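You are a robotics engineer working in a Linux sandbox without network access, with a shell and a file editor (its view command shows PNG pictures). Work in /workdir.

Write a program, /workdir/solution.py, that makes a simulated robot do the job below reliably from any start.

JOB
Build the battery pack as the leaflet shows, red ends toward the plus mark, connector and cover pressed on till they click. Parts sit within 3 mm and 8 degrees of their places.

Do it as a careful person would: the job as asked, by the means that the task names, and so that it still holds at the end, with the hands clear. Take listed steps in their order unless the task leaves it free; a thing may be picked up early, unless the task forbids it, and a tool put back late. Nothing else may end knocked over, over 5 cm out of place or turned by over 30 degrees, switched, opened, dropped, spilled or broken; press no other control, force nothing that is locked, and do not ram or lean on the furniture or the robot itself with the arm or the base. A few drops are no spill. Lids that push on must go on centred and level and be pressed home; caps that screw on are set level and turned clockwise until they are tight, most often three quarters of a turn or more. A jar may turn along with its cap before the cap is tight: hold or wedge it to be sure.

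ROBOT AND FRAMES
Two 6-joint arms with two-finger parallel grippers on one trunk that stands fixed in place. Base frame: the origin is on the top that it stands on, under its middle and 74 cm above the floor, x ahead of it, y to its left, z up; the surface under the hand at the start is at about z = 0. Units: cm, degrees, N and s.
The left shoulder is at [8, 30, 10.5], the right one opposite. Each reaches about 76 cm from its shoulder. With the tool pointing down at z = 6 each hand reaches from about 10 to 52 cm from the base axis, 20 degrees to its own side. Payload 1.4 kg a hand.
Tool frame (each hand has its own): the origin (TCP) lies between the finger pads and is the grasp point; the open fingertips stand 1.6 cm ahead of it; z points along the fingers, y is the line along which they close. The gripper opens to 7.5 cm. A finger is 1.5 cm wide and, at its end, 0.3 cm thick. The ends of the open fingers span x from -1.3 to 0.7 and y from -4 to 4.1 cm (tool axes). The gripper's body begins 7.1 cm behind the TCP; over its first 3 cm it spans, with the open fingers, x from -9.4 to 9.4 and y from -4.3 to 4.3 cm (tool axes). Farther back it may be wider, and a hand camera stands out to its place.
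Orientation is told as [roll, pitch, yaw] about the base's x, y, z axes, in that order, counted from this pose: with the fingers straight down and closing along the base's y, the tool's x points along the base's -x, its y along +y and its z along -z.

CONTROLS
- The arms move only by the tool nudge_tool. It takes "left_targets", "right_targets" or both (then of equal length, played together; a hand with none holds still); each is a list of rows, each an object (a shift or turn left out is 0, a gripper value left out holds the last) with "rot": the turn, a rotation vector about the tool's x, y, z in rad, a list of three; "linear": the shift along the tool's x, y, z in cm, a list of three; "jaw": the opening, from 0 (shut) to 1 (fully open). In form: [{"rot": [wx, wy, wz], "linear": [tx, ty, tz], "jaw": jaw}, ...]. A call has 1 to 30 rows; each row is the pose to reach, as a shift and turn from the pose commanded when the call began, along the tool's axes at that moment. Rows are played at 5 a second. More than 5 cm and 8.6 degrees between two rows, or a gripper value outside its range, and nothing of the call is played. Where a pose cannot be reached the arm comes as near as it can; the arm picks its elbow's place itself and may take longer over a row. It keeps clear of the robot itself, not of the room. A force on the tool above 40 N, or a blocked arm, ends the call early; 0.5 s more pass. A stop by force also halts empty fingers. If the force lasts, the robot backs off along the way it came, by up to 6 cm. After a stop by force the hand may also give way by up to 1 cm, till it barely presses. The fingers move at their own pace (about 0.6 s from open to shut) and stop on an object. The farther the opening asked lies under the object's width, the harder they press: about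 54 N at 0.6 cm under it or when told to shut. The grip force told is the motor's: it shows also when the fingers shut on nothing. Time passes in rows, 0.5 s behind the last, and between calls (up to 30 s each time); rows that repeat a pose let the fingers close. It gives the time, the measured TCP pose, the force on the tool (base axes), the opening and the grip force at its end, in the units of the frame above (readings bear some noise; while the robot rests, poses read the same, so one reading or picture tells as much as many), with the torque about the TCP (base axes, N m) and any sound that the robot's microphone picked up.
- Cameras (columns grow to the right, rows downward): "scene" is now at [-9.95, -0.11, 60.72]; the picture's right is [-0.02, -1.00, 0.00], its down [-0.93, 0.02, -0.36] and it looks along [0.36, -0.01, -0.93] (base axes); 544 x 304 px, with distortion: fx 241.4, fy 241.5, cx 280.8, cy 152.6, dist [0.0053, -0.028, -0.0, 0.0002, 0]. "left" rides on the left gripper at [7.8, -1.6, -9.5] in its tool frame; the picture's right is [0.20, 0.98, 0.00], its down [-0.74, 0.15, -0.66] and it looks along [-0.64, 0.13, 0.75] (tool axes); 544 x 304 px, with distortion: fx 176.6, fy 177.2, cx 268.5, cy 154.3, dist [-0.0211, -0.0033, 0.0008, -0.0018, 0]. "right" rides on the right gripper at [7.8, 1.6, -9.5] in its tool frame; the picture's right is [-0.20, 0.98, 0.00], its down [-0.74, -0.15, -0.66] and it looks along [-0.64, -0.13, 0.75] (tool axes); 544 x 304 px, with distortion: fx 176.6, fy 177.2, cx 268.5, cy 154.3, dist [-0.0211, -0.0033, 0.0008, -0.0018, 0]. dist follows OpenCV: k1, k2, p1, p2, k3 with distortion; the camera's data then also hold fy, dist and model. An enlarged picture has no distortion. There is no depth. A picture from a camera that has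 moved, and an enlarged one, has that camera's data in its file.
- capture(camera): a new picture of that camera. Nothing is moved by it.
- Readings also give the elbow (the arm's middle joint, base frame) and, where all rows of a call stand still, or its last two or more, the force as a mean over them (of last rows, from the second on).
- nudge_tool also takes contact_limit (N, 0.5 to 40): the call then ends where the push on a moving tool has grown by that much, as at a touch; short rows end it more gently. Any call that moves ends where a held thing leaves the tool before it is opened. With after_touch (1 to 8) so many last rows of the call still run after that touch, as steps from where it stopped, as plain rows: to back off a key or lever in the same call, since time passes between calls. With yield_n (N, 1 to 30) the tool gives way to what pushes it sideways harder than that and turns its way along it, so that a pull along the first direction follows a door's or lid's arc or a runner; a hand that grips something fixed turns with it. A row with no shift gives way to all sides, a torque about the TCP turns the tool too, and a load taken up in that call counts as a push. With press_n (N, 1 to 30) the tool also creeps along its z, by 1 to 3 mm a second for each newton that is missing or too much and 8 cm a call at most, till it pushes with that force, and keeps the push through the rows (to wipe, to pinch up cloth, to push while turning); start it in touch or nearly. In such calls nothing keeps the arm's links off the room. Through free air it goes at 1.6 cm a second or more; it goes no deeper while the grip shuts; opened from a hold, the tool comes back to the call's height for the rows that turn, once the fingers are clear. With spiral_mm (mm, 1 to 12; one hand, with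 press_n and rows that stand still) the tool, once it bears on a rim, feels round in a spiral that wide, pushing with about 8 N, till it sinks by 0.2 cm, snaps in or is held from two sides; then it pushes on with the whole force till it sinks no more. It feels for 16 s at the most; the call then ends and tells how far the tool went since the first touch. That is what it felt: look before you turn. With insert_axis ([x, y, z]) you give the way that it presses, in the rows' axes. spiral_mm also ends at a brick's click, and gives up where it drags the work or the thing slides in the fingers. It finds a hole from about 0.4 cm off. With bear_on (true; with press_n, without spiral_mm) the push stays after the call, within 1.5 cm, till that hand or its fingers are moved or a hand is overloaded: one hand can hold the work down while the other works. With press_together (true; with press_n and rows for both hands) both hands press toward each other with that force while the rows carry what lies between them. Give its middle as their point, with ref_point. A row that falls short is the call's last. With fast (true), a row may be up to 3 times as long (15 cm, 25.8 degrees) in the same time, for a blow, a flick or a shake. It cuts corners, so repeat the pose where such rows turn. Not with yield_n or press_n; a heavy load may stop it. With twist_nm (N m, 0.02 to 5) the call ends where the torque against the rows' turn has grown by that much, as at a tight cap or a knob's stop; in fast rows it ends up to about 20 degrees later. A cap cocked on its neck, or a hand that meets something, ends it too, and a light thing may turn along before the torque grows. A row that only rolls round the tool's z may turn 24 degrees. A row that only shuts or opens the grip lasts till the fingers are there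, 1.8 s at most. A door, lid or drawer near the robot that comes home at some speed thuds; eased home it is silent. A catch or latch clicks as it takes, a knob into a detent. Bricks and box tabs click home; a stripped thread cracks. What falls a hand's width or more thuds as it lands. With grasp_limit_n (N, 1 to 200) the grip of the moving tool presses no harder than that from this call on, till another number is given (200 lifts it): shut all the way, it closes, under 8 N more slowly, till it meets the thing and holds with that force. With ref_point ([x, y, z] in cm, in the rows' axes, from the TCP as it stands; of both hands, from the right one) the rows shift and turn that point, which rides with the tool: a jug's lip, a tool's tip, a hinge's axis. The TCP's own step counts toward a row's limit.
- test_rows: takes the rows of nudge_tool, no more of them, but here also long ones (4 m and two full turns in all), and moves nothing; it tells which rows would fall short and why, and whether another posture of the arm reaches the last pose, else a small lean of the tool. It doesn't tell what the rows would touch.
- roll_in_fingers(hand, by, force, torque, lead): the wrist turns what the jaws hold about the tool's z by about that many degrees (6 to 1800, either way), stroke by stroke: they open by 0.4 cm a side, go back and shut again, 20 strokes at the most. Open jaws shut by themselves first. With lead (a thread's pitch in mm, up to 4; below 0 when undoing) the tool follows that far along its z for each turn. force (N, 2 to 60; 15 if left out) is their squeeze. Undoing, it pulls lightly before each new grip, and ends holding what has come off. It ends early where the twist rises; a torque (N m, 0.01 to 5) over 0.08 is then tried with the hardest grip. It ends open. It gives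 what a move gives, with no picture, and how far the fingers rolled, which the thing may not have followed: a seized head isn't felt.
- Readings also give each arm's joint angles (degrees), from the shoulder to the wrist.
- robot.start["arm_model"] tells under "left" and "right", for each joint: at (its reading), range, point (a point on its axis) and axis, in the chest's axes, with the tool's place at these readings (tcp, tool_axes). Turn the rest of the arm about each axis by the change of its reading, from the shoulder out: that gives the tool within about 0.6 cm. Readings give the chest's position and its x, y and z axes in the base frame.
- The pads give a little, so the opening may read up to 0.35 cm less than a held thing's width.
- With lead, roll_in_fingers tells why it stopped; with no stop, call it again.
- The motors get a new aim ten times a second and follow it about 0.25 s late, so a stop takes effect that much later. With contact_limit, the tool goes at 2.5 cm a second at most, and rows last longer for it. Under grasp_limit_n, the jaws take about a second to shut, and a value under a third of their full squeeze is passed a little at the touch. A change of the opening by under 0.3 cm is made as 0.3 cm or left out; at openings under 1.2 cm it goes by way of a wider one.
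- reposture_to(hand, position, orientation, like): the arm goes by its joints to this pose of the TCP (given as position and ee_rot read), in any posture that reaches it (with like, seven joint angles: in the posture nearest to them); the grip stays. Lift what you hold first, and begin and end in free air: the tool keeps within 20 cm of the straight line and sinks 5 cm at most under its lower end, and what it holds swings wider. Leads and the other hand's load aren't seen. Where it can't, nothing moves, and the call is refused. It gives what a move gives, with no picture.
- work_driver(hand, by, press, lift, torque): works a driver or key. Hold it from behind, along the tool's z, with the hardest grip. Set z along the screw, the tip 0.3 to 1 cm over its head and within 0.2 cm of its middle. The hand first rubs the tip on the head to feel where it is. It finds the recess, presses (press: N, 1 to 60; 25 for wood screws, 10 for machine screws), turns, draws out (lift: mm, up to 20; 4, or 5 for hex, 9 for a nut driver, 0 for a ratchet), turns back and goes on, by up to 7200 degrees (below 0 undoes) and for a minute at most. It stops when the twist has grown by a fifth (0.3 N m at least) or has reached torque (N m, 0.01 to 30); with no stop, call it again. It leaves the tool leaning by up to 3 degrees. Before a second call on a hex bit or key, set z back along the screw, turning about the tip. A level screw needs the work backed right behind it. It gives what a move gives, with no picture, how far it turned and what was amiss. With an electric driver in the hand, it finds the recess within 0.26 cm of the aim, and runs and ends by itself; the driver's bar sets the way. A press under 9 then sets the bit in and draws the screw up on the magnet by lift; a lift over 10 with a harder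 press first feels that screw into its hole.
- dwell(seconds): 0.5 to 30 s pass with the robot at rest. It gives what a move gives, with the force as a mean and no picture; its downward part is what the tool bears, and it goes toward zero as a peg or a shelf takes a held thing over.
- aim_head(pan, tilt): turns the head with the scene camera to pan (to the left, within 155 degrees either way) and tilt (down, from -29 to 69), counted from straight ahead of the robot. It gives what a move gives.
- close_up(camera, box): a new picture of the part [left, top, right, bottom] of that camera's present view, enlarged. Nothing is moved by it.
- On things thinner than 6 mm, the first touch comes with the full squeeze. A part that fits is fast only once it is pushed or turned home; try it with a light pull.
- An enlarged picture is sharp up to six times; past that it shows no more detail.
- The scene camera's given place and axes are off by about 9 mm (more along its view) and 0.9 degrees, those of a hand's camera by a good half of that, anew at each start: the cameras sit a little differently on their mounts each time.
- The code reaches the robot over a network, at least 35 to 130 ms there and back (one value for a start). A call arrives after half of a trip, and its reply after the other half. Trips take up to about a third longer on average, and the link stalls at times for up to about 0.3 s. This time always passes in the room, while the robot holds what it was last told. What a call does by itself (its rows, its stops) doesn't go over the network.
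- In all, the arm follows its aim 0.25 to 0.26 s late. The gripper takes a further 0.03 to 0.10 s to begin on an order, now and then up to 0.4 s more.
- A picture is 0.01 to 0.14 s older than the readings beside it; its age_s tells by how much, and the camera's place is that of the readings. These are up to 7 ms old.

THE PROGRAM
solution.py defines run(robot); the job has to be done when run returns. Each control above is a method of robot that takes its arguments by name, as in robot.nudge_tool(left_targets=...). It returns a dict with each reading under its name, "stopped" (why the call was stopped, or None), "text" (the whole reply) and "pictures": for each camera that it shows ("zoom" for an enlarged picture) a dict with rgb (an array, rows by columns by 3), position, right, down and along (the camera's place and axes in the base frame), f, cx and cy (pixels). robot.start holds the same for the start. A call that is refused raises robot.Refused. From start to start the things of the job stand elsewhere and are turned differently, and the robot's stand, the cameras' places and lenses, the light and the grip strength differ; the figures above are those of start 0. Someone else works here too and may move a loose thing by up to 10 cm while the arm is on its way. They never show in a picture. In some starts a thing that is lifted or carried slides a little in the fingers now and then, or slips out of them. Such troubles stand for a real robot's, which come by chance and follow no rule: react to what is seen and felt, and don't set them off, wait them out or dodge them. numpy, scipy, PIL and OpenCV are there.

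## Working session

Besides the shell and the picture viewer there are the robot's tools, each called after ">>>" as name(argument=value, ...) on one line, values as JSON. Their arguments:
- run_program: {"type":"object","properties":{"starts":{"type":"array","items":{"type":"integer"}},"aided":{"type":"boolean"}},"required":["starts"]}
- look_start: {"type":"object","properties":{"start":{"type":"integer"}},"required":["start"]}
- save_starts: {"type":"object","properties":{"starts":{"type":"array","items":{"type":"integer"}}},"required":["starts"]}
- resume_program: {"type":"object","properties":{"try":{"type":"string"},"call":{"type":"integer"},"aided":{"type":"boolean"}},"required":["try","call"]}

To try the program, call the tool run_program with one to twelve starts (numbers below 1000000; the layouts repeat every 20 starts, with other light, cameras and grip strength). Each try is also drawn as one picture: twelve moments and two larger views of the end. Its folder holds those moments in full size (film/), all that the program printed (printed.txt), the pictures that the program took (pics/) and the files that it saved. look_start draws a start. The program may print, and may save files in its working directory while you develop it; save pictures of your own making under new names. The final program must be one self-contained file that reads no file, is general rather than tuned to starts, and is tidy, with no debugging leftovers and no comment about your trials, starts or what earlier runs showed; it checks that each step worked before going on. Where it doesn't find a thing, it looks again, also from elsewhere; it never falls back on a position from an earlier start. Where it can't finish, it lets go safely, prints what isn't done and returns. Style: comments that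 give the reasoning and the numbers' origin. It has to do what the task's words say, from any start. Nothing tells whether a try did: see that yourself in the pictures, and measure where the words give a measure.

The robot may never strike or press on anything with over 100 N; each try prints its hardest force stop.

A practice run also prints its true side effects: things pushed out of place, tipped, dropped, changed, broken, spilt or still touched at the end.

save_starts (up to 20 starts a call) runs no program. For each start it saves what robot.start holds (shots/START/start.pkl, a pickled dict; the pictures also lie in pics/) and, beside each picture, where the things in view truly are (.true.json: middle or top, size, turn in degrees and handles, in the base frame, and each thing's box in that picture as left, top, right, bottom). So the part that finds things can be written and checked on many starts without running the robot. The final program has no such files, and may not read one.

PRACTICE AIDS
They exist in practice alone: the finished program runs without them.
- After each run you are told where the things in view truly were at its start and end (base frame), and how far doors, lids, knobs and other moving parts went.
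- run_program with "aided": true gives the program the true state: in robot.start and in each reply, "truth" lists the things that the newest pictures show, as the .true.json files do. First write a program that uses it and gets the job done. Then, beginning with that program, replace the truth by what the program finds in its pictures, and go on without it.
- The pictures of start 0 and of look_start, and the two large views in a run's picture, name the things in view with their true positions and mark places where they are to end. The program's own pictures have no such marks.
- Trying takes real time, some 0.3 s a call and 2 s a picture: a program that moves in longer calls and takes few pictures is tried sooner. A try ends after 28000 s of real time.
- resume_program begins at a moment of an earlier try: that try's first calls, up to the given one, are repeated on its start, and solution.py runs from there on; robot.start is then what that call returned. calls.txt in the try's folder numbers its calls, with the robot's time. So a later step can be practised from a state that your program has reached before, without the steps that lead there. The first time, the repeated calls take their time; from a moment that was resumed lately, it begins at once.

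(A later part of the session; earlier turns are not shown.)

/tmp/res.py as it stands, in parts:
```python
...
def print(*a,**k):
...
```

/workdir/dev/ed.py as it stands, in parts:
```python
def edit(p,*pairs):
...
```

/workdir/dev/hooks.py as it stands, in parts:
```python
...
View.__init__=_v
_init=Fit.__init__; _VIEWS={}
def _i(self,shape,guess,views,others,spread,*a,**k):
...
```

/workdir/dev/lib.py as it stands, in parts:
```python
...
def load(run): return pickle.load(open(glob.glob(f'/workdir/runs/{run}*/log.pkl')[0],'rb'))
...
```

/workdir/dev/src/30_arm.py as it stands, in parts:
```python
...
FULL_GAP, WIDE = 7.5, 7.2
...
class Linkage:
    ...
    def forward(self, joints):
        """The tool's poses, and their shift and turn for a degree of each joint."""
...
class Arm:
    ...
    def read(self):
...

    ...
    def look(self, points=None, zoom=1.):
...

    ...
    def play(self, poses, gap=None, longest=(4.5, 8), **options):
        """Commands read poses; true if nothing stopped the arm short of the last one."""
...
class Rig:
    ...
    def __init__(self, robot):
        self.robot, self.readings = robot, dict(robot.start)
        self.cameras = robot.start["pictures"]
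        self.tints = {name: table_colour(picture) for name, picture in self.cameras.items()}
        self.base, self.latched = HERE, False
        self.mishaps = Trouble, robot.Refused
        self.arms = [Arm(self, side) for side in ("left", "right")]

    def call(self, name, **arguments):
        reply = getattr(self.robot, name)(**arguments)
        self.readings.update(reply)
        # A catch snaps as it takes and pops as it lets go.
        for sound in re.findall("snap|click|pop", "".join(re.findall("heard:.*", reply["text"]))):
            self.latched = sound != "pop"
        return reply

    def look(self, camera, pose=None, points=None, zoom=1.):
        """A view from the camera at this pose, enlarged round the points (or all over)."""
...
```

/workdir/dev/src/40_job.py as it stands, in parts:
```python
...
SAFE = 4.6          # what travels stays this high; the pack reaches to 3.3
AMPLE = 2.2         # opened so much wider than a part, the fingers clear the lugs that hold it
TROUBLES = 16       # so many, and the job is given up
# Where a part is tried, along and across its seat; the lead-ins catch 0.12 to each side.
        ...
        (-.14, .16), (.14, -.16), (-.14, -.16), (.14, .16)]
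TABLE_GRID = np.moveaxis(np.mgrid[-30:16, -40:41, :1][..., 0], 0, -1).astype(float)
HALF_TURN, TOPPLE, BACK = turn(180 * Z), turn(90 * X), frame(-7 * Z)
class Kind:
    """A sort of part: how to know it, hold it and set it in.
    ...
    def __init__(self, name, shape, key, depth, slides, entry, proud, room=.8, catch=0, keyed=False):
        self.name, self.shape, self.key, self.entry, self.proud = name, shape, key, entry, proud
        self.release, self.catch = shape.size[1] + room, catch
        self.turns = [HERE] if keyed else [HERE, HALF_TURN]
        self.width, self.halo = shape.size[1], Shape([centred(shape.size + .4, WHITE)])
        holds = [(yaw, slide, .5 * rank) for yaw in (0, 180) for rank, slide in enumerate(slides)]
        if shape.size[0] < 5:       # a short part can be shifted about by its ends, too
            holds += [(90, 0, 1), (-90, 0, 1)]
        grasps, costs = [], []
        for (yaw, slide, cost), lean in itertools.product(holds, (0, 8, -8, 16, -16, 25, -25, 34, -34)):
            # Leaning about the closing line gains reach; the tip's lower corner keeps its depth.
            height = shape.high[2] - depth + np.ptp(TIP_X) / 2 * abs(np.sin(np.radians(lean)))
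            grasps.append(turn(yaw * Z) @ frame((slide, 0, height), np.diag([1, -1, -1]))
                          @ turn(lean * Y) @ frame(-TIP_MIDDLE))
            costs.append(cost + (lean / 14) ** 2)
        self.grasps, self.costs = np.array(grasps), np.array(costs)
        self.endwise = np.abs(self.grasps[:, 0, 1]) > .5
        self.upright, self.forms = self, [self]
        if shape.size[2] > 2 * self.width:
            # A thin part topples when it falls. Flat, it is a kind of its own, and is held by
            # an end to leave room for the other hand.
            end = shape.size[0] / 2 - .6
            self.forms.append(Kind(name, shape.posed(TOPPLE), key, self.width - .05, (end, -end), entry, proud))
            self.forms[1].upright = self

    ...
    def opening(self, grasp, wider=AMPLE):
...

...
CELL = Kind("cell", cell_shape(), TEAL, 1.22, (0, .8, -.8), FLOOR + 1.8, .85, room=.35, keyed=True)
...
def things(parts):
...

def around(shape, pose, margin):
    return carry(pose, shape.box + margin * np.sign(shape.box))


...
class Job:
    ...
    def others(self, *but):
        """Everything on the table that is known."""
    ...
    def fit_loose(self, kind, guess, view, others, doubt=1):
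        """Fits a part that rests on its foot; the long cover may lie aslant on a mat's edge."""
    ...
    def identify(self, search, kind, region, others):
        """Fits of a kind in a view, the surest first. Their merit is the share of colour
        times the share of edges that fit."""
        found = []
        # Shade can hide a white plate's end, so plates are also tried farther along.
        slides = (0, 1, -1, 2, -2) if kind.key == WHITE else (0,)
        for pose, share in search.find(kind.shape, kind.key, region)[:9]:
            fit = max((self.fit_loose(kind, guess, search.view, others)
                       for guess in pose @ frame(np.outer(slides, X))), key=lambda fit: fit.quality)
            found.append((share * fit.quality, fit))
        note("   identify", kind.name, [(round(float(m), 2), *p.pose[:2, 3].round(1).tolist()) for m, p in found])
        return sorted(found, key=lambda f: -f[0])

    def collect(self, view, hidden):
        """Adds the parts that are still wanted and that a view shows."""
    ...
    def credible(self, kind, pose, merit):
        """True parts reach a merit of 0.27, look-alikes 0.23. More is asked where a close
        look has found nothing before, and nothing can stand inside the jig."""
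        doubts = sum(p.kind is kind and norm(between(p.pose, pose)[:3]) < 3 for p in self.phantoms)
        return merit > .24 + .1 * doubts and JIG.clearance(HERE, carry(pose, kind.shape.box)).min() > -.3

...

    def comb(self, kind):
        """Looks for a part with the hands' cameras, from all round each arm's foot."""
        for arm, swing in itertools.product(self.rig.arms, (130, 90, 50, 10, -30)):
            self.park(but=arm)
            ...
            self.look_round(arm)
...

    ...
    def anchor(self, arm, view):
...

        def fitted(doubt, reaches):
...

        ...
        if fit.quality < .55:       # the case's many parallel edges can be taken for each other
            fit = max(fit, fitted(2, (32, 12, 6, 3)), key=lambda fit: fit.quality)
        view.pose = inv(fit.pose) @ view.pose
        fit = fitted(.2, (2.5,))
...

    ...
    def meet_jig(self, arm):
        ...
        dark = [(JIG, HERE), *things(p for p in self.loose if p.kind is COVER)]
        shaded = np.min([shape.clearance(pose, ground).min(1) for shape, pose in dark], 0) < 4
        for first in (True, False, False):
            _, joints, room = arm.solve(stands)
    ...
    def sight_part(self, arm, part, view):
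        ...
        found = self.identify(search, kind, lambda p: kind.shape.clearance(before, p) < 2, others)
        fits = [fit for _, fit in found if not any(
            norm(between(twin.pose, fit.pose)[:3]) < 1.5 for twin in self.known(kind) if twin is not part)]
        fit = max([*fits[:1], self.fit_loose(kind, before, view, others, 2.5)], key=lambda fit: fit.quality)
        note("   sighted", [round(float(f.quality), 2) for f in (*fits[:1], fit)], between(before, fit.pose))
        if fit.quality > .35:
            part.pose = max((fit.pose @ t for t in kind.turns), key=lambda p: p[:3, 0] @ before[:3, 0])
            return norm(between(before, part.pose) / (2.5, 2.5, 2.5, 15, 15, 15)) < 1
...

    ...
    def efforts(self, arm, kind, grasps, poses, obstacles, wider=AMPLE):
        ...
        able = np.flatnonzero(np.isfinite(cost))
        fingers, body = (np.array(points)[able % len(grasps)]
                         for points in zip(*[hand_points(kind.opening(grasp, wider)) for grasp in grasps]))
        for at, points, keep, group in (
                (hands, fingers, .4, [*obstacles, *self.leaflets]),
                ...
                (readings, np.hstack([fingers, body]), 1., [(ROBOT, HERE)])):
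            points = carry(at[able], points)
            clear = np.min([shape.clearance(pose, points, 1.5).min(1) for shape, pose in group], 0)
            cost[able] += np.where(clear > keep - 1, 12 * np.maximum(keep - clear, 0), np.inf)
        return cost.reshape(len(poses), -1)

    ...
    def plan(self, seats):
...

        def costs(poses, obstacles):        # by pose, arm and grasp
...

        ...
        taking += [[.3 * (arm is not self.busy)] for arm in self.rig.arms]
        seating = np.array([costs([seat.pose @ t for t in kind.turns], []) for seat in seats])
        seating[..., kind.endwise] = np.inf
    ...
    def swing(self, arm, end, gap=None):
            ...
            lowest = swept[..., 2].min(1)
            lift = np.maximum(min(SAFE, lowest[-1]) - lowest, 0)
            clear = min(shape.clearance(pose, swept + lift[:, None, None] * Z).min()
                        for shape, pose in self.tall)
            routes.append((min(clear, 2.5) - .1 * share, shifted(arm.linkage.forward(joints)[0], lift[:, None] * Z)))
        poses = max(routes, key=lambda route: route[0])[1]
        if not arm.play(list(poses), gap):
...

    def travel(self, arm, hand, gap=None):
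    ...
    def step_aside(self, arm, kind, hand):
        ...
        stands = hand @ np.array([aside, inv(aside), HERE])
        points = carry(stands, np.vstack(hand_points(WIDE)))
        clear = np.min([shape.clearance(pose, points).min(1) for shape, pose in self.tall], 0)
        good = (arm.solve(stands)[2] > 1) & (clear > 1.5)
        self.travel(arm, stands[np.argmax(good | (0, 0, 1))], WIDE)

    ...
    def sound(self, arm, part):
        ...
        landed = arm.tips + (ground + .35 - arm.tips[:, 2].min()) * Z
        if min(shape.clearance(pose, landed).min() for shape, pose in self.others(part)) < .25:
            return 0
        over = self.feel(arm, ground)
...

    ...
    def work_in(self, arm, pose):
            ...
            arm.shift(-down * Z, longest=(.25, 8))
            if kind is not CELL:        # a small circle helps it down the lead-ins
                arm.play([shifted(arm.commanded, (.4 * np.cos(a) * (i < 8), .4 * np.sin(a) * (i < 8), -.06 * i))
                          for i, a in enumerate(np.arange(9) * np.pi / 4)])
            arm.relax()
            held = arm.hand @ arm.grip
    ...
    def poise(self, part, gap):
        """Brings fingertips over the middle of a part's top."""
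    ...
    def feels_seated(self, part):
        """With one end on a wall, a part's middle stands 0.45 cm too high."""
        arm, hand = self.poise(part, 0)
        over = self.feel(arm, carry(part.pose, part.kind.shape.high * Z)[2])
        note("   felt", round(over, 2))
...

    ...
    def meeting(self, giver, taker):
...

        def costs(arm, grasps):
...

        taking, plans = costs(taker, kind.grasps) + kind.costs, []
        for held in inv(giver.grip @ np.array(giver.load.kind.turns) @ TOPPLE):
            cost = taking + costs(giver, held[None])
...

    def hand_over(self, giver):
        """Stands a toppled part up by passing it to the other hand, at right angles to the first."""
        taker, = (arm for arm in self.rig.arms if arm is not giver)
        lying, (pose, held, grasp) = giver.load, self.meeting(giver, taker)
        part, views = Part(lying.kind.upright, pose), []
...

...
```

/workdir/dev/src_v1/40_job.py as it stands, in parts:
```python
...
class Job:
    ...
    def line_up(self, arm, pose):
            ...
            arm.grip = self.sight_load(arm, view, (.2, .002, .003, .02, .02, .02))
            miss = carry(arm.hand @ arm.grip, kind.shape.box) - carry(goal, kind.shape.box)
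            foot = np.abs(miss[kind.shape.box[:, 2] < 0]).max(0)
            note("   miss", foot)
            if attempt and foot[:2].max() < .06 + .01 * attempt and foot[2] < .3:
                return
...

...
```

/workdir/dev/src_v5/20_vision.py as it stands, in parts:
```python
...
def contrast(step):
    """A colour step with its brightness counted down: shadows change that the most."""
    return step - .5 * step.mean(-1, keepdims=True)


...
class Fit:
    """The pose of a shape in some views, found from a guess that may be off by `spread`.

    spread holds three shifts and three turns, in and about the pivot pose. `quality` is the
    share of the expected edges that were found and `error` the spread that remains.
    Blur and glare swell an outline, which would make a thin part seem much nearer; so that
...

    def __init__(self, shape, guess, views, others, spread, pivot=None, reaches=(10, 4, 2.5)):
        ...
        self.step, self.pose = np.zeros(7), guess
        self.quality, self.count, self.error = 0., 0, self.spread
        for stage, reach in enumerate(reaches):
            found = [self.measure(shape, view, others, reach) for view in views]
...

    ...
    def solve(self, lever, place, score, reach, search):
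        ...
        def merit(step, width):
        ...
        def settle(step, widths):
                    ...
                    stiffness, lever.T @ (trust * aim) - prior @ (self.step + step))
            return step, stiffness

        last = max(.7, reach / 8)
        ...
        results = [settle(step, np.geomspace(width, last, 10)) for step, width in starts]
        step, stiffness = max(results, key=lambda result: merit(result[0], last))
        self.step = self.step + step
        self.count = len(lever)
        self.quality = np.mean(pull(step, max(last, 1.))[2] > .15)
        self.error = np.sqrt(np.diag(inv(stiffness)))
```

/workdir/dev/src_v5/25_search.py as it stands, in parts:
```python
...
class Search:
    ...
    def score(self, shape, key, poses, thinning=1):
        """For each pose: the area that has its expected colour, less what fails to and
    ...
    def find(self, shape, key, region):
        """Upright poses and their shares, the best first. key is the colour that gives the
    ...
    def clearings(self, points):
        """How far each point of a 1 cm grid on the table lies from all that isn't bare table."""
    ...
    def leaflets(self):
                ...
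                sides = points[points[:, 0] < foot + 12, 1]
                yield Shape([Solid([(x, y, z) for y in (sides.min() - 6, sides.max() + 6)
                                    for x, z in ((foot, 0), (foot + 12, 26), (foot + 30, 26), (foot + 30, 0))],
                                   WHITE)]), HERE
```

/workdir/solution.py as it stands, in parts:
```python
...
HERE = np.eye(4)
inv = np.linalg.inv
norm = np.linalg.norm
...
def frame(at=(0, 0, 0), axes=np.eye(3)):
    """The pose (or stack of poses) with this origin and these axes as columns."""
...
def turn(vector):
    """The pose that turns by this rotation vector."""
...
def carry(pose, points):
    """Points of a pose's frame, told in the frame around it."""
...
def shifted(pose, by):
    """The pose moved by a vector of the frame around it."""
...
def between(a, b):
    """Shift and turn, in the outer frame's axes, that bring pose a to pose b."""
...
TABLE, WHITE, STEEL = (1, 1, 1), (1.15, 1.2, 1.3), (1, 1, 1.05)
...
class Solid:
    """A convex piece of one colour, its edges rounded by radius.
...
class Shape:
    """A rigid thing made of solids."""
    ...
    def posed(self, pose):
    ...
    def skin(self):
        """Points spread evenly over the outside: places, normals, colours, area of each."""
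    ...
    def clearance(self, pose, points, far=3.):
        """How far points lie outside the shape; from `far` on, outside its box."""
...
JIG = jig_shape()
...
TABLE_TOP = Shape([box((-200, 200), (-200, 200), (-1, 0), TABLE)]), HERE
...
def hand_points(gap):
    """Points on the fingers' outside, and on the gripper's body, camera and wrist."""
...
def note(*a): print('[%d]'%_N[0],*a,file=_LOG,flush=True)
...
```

```bash
cd /workdir && python3 - <<'E'
exec(open('/workdir/dev/ed.py').read())
edit('40_job.py',
("""            clear = np.min([shape.clearance(pose, points, 1.5).min(1) for shape, pose in group], 0)
            cost[able] += np.where(clear > keep - 1, 12 * np.maximum(keep - clear, 0), np.inf)
""","""            clear = np.min([shape.clearance(pose, points, keep + 1.5).min(1) for shape, pose in group], 0)
            cost[able] += np.where(clear > keep - 1, 12 * np.maximum(keep - clear, 0), np.inf)
        # The robot halts its hand up to 2 cm short of its own body, so more room there is better.
        cost[able] += 2 * np.maximum(2.5 - clear, 0)
"""),
("(clear > 1.5)\n        self.travel(arm, stands","(clear > 2.2)\n        self.travel(arm, stands"),
("TROUBLES = 16 ","TROUBLES = 20 "),
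('''"""True parts reach a merit of 0.27, look-alikes 0.23. More is asked where a close
        look has found nothing before, and nothing can stand inside the jig."""''',
 '''"""Even in shade a part shows half its colour and half its edges. More is asked where
        a close look has found nothing before, and nothing can stand inside the jig."""'''))
edit('30_arm.py',
("""        self.mishaps = Trouble, robot.Refused
""","""        # A picture that shows too little can leave the sums without a solution: a ValueError.
        self.mishaps = Trouble, robot.Refused, ValueError
"""))
E
./mk.sh final; python3 -m pyflakes solution.py 2>&1 | head; python3 -c "import numpy as np; print(np.__version__, issubclass(np.linalg.LinAlgError, ValueError))"; awk 'length>104 {print FILENAME": "FNR": "length}' dev/src/*.py | wc -l; awk 'length>104 && !/^ *note\(/ {print FILENAME":"FNR":"length": "$0}' dev/src/*.py | sed 's/dev.src.//'
```

```text
python3.13: No module named pyflakes
2.3.5 True
29
20_vision.py:47:109:         new = cv2.warpAffine(rgb, warp, size, flags=cv2.INTER_CUBIC, borderMode=cv2.BORDER_REPLICATE)[inside]
25_search.py:72:112:         rings = [(shape.low + shape.high) / 2 + np.insert(steps, 2, level, 1) * (shape.size / 2 + (.45, .45, 0))
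25_search.py:172:111:                                     for x, z in ((foot, 0), (foot + 12, 26), (foot + 30, 26), (foot + 30, 0))],
40_job.py:47:112:             self.forms.append(Kind(name, shape.posed(TOPPLE), key, self.width - .05, (end, -end), entry, proud))
40_job.py:188:105:         return merit > .24 + .1 * doubts and JIG.clearance(HERE, carry(pose, kind.shape.box)).min() > -.3
40_job.py:191:106:         self.collect(arm.look(zoom=1.9), [arm.fingers, *[a.limbs for a in self.rig.arms if a is not arm]])
40_job.py:311:107:             norm(between(twin.pose, fit.pose)[:3]) < 1.5 for twin in self.known(kind) if twin is not part)]
40_job.py:312:108:         fit = max([*fits[:1], self.fit_loose(kind, before, view, others, 2.5)], key=lambda fit: fit.quality)
40_job.py:368:107:                          for points in zip(*[hand_points(kind.opening(grasp, wider)) for grasp in grasps]))
40_job.py:374:106:             clear = np.min([shape.clearance(pose, points, keep + 1.5).min(1) for shape, pose in group], 0)
40_job.py:386:119:         poses = (frame(spots - shape.low[2] * Z)[:, None] @ turn(np.arange(0, 360, 45)[:, None] * Z)).reshape(-1, 4, 4)
40_job.py:388:114:         room = self.clearings[tuple(np.clip(cells[..., i], 0, n - 1) for i, n in enumerate(self.clearings.shape))]
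40_job.py:443:117:             routes.append((min(clear, 2.5) - .1 * share, shifted(arm.linkage.forward(joints)[0], lift[:, None] * Z)))
40_job.py:546:106:             miss = np.abs(carry(arm.hand @ arm.grip, kind.shape.box) - carry(goal, kind.shape.box)).max(0)
40_job.py:572:112:                 arm.play([shifted(arm.commanded, (.4 * np.cos(a) * (i < 8), .4 * np.sin(a) * (i < 8), -.06 * i))
40_job.py:712:110:         gap = min(a.clearance(a_pose, carry(b_pose, b.skin[0])).min() for other in (TABLE_TOP, *self.others())
40_job.py:731:110:             found = [pose for pose, _ in first.find(kind.shape, kind.key, near) if not self.taken(kind, pose)]
40_job.py:748:115:                     share = np.mean([search.score(kind.shape, kind.key, fit.pose[None])[1] for search in searches])
40_job.py:765:111:                           + kind.costs + 2 * (arm is not looker) - w for w in wider] for arm in self.rig.arms])
40_job.py:790:111:         poses = np.array([self.rig.base @ frame((x, 0, z)) @ turn(yaw * Z) @ turn(roll * X) for x, z, yaw, roll
40_job.py:843:111:             seats = [(seat, seat.pose @ half) for seat in self.open for half in kind.turns if seat.kind is kind
40_job.py:844:105:                      and np.all(np.abs(between(seat.pose @ half, part.pose)) < (.35, .35, .45, 8, 8, 8))]
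```

```bash
cd /workdir && python3 - <<'E'
exec(open('/workdir/dev/ed.py').read())
edit('20_vision.py',
("""        new = cv2.warpAffine(rgb, warp, size, flags=cv2.INTER_CUBIC, borderMode=cv2.BORDER_REPLICATE)[inside]
        old = joined["rgb"][inside]
""","""        new = cv2.warpAffine(rgb, warp, size, flags=cv2.INTER_CUBIC, borderMode=cv2.BORDER_REPLICATE)
        new, old = new[inside], joined["rgb"][inside]
"""))
edit('25_search.py',
("""        rings = [(shape.low + shape.high) / 2 + np.insert(steps, 2, level, 1) * (shape.size / 2 + (.45, .45, 0))
                 for level in (-1, 1)]
""","""        middle, half = (shape.low + shape.high) / 2, shape.size / 2 + (.45, .45, 0)
        rings = [middle + np.insert(steps, 2, level, 1) * half for level in (-1, 1)]
"""),
("""                yield Shape([Solid([(x, y, z) for y in (sides.min() - 6, sides.max() + 6)
                                    for x, z in ((foot, 0), (foot + 12, 26), (foot + 30, 26), (foot + 30, 0))],
                                   WHITE)]), HERE""",
"""                corners = [(foot + x, y, z) for y in (sides.min() - 6, sides.max() + 6)
                           for x, z in ((0, 0), (12, 26), (30, 26), (30, 0))]
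                yield Shape([Solid(corners, WHITE)]), HERE"""))
edit('40_job.py',
("""            self.forms.append(Kind(name, shape.posed(TOPPLE), key, self.width - .05, (end, -end), entry, proud))
            self.forms[1].upright = self
""","""            flat = Kind(name, shape.posed(TOPPLE), key, self.width - .05, (end, -end), entry, proud)
            flat.upright = self
            self.forms.append(flat)
"""),
("""        return merit > .24 + .1 * doubts and JIG.clearance(HERE, carry(pose, kind.shape.box)).min() > -.3
""","""        outside = JIG.clearance(HERE, carry(pose, kind.shape.box)).min() > -.3
        return outside and merit > .24 + .1 * doubts
"""),
("""        self.collect(arm.look(zoom=1.9), [arm.fingers, *[a.limbs for a in self.rig.arms if a is not arm]])
""","""        self.collect(arm.look(zoom=1.9), [arm.fingers, self.rig.partner(arm).limbs])
"""),
("""        fits = [fit for _, fit in found if not any(
            norm(between(twin.pose, fit.pose)[:3]) < 1.5 for twin in self.known(kind) if twin is not part)]
        fit = max([*fits[:1], self.fit_loose(kind, before, view, others, 2.5)], key=lambda fit: fit.quality)
""","""        fits = [fit for _, fit in found if not self.taken(kind, fit.pose, but=part)]
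        fit = surest([*fits[:1], self.fit_loose(kind, before, view, others, 2.5)])
"""),
("""            fit = max((self.fit_loose(kind, guess, search.view, others)
                       for guess in pose @ frame(np.outer(slides, X))), key=lambda fit: fit.quality)
""","""            fit = surest(self.fit_loose(kind, guess, search.view, others)
                         for guess in pose @ frame(np.outer(slides, X)))
"""),
("""            fit = max(fit, fitted(2, (32, 12, 6, 3)), key=lambda fit: fit.quality)
""","""            fit = surest([fit, fitted(2, (32, 12, 6, 3))])
"""),
("""        fingers, body = (np.array(points)[able % len(grasps)]
                         for points in zip(*[hand_points(kind.opening(grasp, wider)) for grasp in grasps]))
""","""        opened = [hand_points(kind.opening(grasp, wider)) for grasp in grasps]
        fingers, body = (np.array(points)[able % len(grasps)] for points in zip(*opened))
"""),
("""            points = carry(at[able], points)
            clear = np.min([shape.clearance(pose, points, keep + 1.5).min(1) for shape, pose in group], 0)
""","""            clear = clearance(group, carry(at[able], points), keep + 1.5)
"""),
("""        poses = (frame(spots - shape.low[2] * Z)[:, None] @ turn(np.arange(0, 360, 45)[:, None] * Z)).reshape(-1, 4, 4)
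        cells = np.round(carry(poses, line) - TABLE_GRID[0, 0]).astype(int)
        room = self.clearings[tuple(np.clip(cells[..., i], 0, n - 1) for i, n in enumerate(self.clearings.shape))]
        known = np.min([s.clearance(p, carry(poses, line), 5).min(1) for s, p in self.others(part)], 0)
        poses = poses[np.minimum(room.min(1), known) > 2 + shape.size[1] / 2]
""","""        turns = turn(np.arange(0, 360, 45)[:, None] * Z)
        poses = (frame(spots - shape.low[2] * Z)[:, None] @ turns).reshape(-1, 4, 4)
        lines = carry(poses, line)
        cells = np.round(lines - TABLE_GRID[0, 0])[..., :2].astype(int)
        cells = np.clip(cells, 0, np.subtract(self.clearings.shape, 1))
        room = self.clearings[cells[..., 0], cells[..., 1]].min(1)
        poses = poses[np.minimum(room, clearance(self.others(part), lines, 5)) > 2 + shape.size[1] / 2]
"""),
("""            lift = np.maximum(min(SAFE, lowest[-1]) - lowest, 0)
            clear = min(shape.clearance(pose, swept + lift[:, None, None] * Z).min()
                        for shape, pose in self.tall)
            routes.append((min(clear, 2.5) - .1 * share, shifted(arm.linkage.forward(joints)[0], lift[:, None] * Z)))
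""","""            lift = np.maximum(min(SAFE, lowest[-1]) - lowest, 0)[:, None] * Z
            clear = clearance(self.tall, swept + lift[:, None]).min()
            routes.append((min(clear, 2.5) - .1 * share, shifted(arm.linkage.forward(joints)[0], lift)))
"""),
("""        shaded = np.min([shape.clearance(pose, ground).min(1) for shape, pose in dark], 0) < 4
""","""        shaded = clearance(dark, ground) < 4
"""),
("""        points = carry(stands, np.vstack(hand_points(WIDE)))
        clear = np.min([shape.clearance(pose, points).min(1) for shape, pose in self.tall], 0)
""","""        clear = clearance(self.tall, carry(stands, np.vstack(hand_points(WIDE))))
"""),
("""        if min(shape.clearance(pose, landed).min() for shape, pose in self.others(part)) < .25:
""","""        if clearance(self.others(part), landed) < .25:
"""),
("""            miss = np.abs(carry(arm.hand @ arm.grip, kind.shape.box) - carry(goal, kind.shape.box)).max(0)
            note("   miss", miss)
            near = miss.max() < .5
""","""            miss = carry(arm.hand @ arm.grip, kind.shape.box) - carry(goal, kind.shape.box)
            note("   miss", np.abs(miss).max(0))
            near = np.abs(miss).max() < .5
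"""),
("""            if kind is not CELL:        # a small circle helps it down the lead-ins
                arm.play([shifted(arm.commanded, (.4 * np.cos(a) * (i < 8), .4 * np.sin(a) * (i < 8), -.06 * i))
                          for i, a in enumerate(np.arange(9) * np.pi / 4)])
""","""            if kind is not CELL:
                arm.play(shifted(arm.commanded, WIGGLE))
"""),
("""TABLE_GRID = ""","""# A small sinking circle helps a part down the lead-ins; the soft arm follows only part of it.
WIGGLE = [(.4 * np.cos(a) * (i < 8), .4 * np.sin(a) * (i < 8), -.06 * i)
          for i, a in enumerate(np.arange(9) * np.pi / 4)]
TABLE_GRID = """),
("""        gap = min(a.clearance(a_pose, carry(b_pose, b.skin[0])).min() for other in (TABLE_TOP, *self.others())
                  for (a, a_pose), (b, b_pose) in itertools.permutations((other, (kind.shape, pose))))
        return pose[2, 2] > .6 and -.55 < gap < .7 and not self.taken(kind, pose)

    def taken(self, kind, pose):
        \"\"\"Whether another part of the kind is known to be at a pose.\"\"\"
        return any(part.kind is kind and norm(between(part.pose, pose)[:3]) < 1.2
                   for part in self.loose + self.built)
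""","""        others = [TABLE_TOP, *self.others()]
        skins = np.vstack([carry(at, shape.skin[0]) for shape, at in others])
        gap = min(clearance(others, carry(pose, kind.shape.skin[0])),
                  clearance([(kind.shape, pose)], skins))
        return pose[2, 2] > .6 and -.55 < gap < .7 and not self.taken(kind, pose)
"""),
("""    def comb(self, kind):""","""    def taken(self, kind, pose, but=None):
        \"\"\"Whether another part of the kind is known to be at a pose.\"\"\"
        return any(part.kind is kind and norm(between(part.pose, pose)[:3]) < 1.3
                   for part in self.loose + self.built if part is not but)

    def comb(self, kind):"""),
("""            found = [pose for pose, _ in first.find(kind.shape, kind.key, near) if not self.taken(kind, pose)]
            for pose in found[:2]:
""","""            found = [pose for pose, _ in first.find(kind.shape, kind.key, near)]
            for pose in [pose for pose in found if not self.taken(kind, pose)][:2]:
"""),
("""                    share = np.mean([search.score(kind.shape, kind.key, fit.pose[None])[1] for search in searches])
                    found.append((share * fit.quality, kind, fit.pose))
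""","""                    shares = [s.score(kind.shape, kind.key, fit.pose[None])[1] for s in searches]
                    found.append((np.mean(shares) * fit.quality, kind, fit.pose))
"""),
("""                          + kind.costs + 2 * (arm is not looker) - w for w in wider] for arm in self.rig.arms])
""","""                          + kind.costs + 2 * (arm is not looker) - w for w in wider]
                         for arm in self.rig.arms])
"""),
("""        poses = np.array([self.rig.base @ frame((x, 0, z)) @ turn(yaw * Z) @ turn(roll * X) for x, z, yaw, roll
                          in itertools.product((24, 32), (12, 17), range(0, 360, 30), (-45, 45))])
""","""        poses = np.array([self.rig.base @ frame((x, 0, z)) @ turn(yaw * Z) @ turn(roll * X)
                          for x, z, yaw, roll in itertools.product(
                              (24, 32), (12, 17), range(0, 360, 30), (-45, 45))])
"""),
("""        taker, = (arm for arm in self.rig.arms if arm is not giver)
""","""        taker = self.rig.partner(giver)
"""),
("""            seats = [(seat, seat.pose @ half) for seat in self.open for half in kind.turns if seat.kind is kind
                     and np.all(np.abs(between(seat.pose @ half, part.pose)) < (.35, .35, .45, 8, 8, 8))]
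""","""            seats = [(seat, pose) for seat in self.open for pose in seat.pose @ kind.turns
                     if seat.kind is kind
                     and np.all(np.abs(between(pose, part.pose)) < (.35, .35, .45, 8, 8, 8))]
"""),
("""def around(shape, pose, margin):""","""def clearance(group, points, far=3.):
    \"\"\"The least room between a set of points (or each of several sets) and a group of things.\"\"\"
    return np.min([shape.clearance(pose, points, far).min(-1) for shape, pose in group], 0)


def surest(fits):
    return max(fits, key=lambda fit: fit.quality)


def around(shape, pose, margin):"""),
("self.turns = [HERE] if keyed else [HERE, HALF_TURN]","self.turns = np.array([HERE] if keyed else [HERE, HALF_TURN])"),
("inv(giver.grip @ np.array(giver.load.kind.turns) @ TOPPLE)","inv(giver.grip @ giver.load.kind.turns @ TOPPLE)"),
("part.pose = max((fit.pose @ t for t in kind.turns), key=","part.pose = max(fit.pose @ kind.turns, key="),
("costs([seat.pose @ t for t in kind.turns], [])","costs(seat.pose @ kind.turns, [])"),
)
edit('30_arm.py',
("""    def call(self, name, **arguments):""","""    def partner(self, arm):
        return self.arms[1 - self.arms.index(arm)]

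    def call(self, name, **arguments):"""))
E
./mk.sh final;awk 'length>104 {print FILENAME":"FNR":"length": "$0}' solution.py; wc -l solution.py; cat > /workdir/dev/unused.py <<'E'
import ast,collections,re
s=open('/workdir/solution.py').read();t=ast.parse(s)
for f in ast.walk(t):
    if isinstance(f,ast.FunctionDef):
        st={n.id for n in ast.walk(f) if isinstance(n,ast.Name) and isinstance(n.ctx,ast.Store)}|{a.arg for a in f.args.args}
        ld={n.id for n in ast.walk(f) if isinstance(n,ast.Name) and isinstance(n.ctx,ast.Load)}
        u=st-ld-{'_','self'}
        if u: print(f.name,u)
w=collections.Counter(re.findall(r'[A-Za-z_]\w*',s))
names={n.name for n in ast.walk(t) if isinstance(n,(ast.FunctionDef,ast.ClassDef))}|{n.id for n in ast.walk(t) if isinstance(n,ast.Name) and n.id.isupper()}|{a.asname or a.name for n in ast.walk(t) if isinstance(n,(ast.Import,ast.ImportFrom)) for a in n.names}
print([n for n in names if w[n]<2])
A=[n for n in ast.walk(t) if isinstance(n,ast.Attribute)]
print({n.attr for n in A if isinstance(n.ctx,ast.Store)}-{n.attr for n in A if isinstance(n.ctx,ast.Load)})
E
python3 dev/unused.py
```

```text
1976 solution.py
feels_seated {'hand'}
['run']
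{'count'}
```

```bash
cd /workdir && grep -n "\.error\b\|\.count\b" dev/src/*.py dev/hooks.py dev/drop.py | cut -c1-150; python3 - <<'E'
exec(open('/workdir/dev/ed.py').read())
edit('20_vision.py',
("        self.quality, self.count, self.error = 0., 0, self.spread\n",""),
("""share of the expected edges that were found and `error` the spread that remains.""","""share of the expected edges that were found."""),
("""        self.count = len(lever)
""",""),
("""        self.error = np.sqrt(np.diag(inv(stiffness)))
""",""),
("""            return step, stiffness
""","""            return step
"""),
("""        step, stiffness = max(results, key=lambda result: merit(result[0], last))
""","""        step = max(results, key=lambda result: merit(result, last))
"""))
edit('40_job.py',("""        arm, hand = self.poise(part, 0)
""","""        arm, _ = self.poise(part, 0)
"""))
s=open('/workdir/dev/hooks.py').read()
s=s.replace("_init=Fit.__init__;","_sv0=Fit.solve\ndef _s(self,lever,*a,**k):\n    self.count=len(lever);_sv0(self,lever,*a,**k)\nFit.solve=_s;Fit.count=0\n_init=Fit.__init__;")
open('/workdir/dev/hooks.py','w').write(s)
E
./mk.sh final; python3 dev/unused.py; grep -n -A1 -B1 '^$' solution.py | grep -c . ; cat -s solution.py | wc -l; ./mk.sh; cat dev/drop.py
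```

```text
dev/src/20_vision.py:178:        self.quality, self.count, self.error = 0., 0, self.spread
dev/src/20_vision.py:236:        self.count = len(lever)
dev/src/20_vision.py:238:        self.error = np.sqrt(np.diag(inv(stiffness)))
dev/src/30_arm.py:146:        return self.rig.base @ moved(self.read, self.error(self.joints[None])[0])
dev/src/30_arm.py:167:        return self.rig.base @ moved(self.linkage.forward(joints)[0], self.error(joints))
dev/src/30_arm.py:174:            readings = moved(goals, -self.error(joints))
dev/src/40_job.py:362:        note("   last %s q%.2f n%d" % (part.kind.name, fit.quality, fit.count), between(part.pose, fit.pose))
dev/hooks.py:34:    if (self.spread[0]>.07 or _FITS[-1]['by']!='fitted') and _FITS[-1]['by'] not in('<genexpr>','fit_loose','sight_load'): note('   fi
['run']
set()
868
1913
# induced drops: my own hand opens at a chosen phase, once for a seat
TROUBLES=45
_DROP=dict(done=set(),phase=None,n=0,last=0,trouble=0); _PHASES=globals().get('_PHASES',('lift','mid','mid','end','trim','trim'))
_REPEAT=globals().get('_REPEAT',1)
_WHICH=globals().get('_WHICH',None)
_pl=Job.plan
def _pp(self,*a,**k):
    r=_pl(self,*a,**k); D=_DROP; D['job']=self
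    if 'rng' not in D: D['rng']=np.random.default_rng(int(abs(self.rig.base[0,3])*1e4)+globals().get('_SEED',0))
    key=(len(self.open),sum(k[0]==len(self.open) for k in D['done'])%_REPEAT); D['phase']=None
    if key not in D['done'] and (not _WHICH or any(w in r[1].kind.name for w in _WHICH)) and (r[1].kind is not CELL or D['rng'].random()<.6 or D['done'].add(key)):
        D['phase']=D['rng'].choice(_PHASES); D['key']=key
    return r
Job.plan=_pp
_c2=Rig.call
def _cc(self,name,**k):
    D=_DROP
    if name=='nudge_tool' and D['phase']:
        arm=[a for a in self.arms if a.load and a.side+'_targets' in k]
        names=[f.name for f in traceback.extract_stack()]
        rows=k[arm[0].side+'_targets'] if arm else None
        at=None
        if arm and 'jaw' not in rows[0]:
            if D['phase']=='lift' and 'rise' in names: at=min(1,len(rows)-1)
            if D['phase']=='mid' and 'swing' in names: at=int(D['rng'].integers(len(rows)))
            if D['phase']=='end' and 'swing' in names and len(rows)<30: at=len(rows)-1
            if D['phase']=='trim' and 'trim' in names: at=len(rows)-1
        if at is not None:
            note('DROP',arm[0].load.kind.name,D['phase'],at,len(rows)); D['done'].add(D['key']); D['phase']=None; D['trouble']=D['fh']=0
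            rows=rows[:min(at+1,28)]; rows[-1]={**rows[-1],'jaw':min(1,(arm[0].gap+1.2)/7.5)}; rows+=[rows[-1]]*2
            r=_c2(self,name,**{**k,arm[0].side+'_targets':rows[-30:]}); r=dict(r); r['stopped']='dropped'; return r
    return _c2(self,name,**k)
Rig.call=_cc
_fh=Job.retrieve
def _rt(self):
    D=_DROP
    if len(self.open)!=D['last']: D['last']=len(self.open);D['trouble']=0
    D['trouble']+=1
    if D['trouble']>4: raise RuntimeError('stuck')
    _fh(self)
Job.retrieve=_rt
_frh=Job.free_hands
def _f2(self):
    D=_DROP; D['fh']=D.get('fh',0)+1 if D.get('fhk')==len(self.open) else 0; D['fhk']=len(self.open)
    if D['fh']>12: raise RuntimeError('stuck2')
    _frh(self)
Job.free_hands=_f2
_print=print
def print(*a,**k):
    if not str(a[0]).startswith('Trouble'): _print(*a,**k)
```

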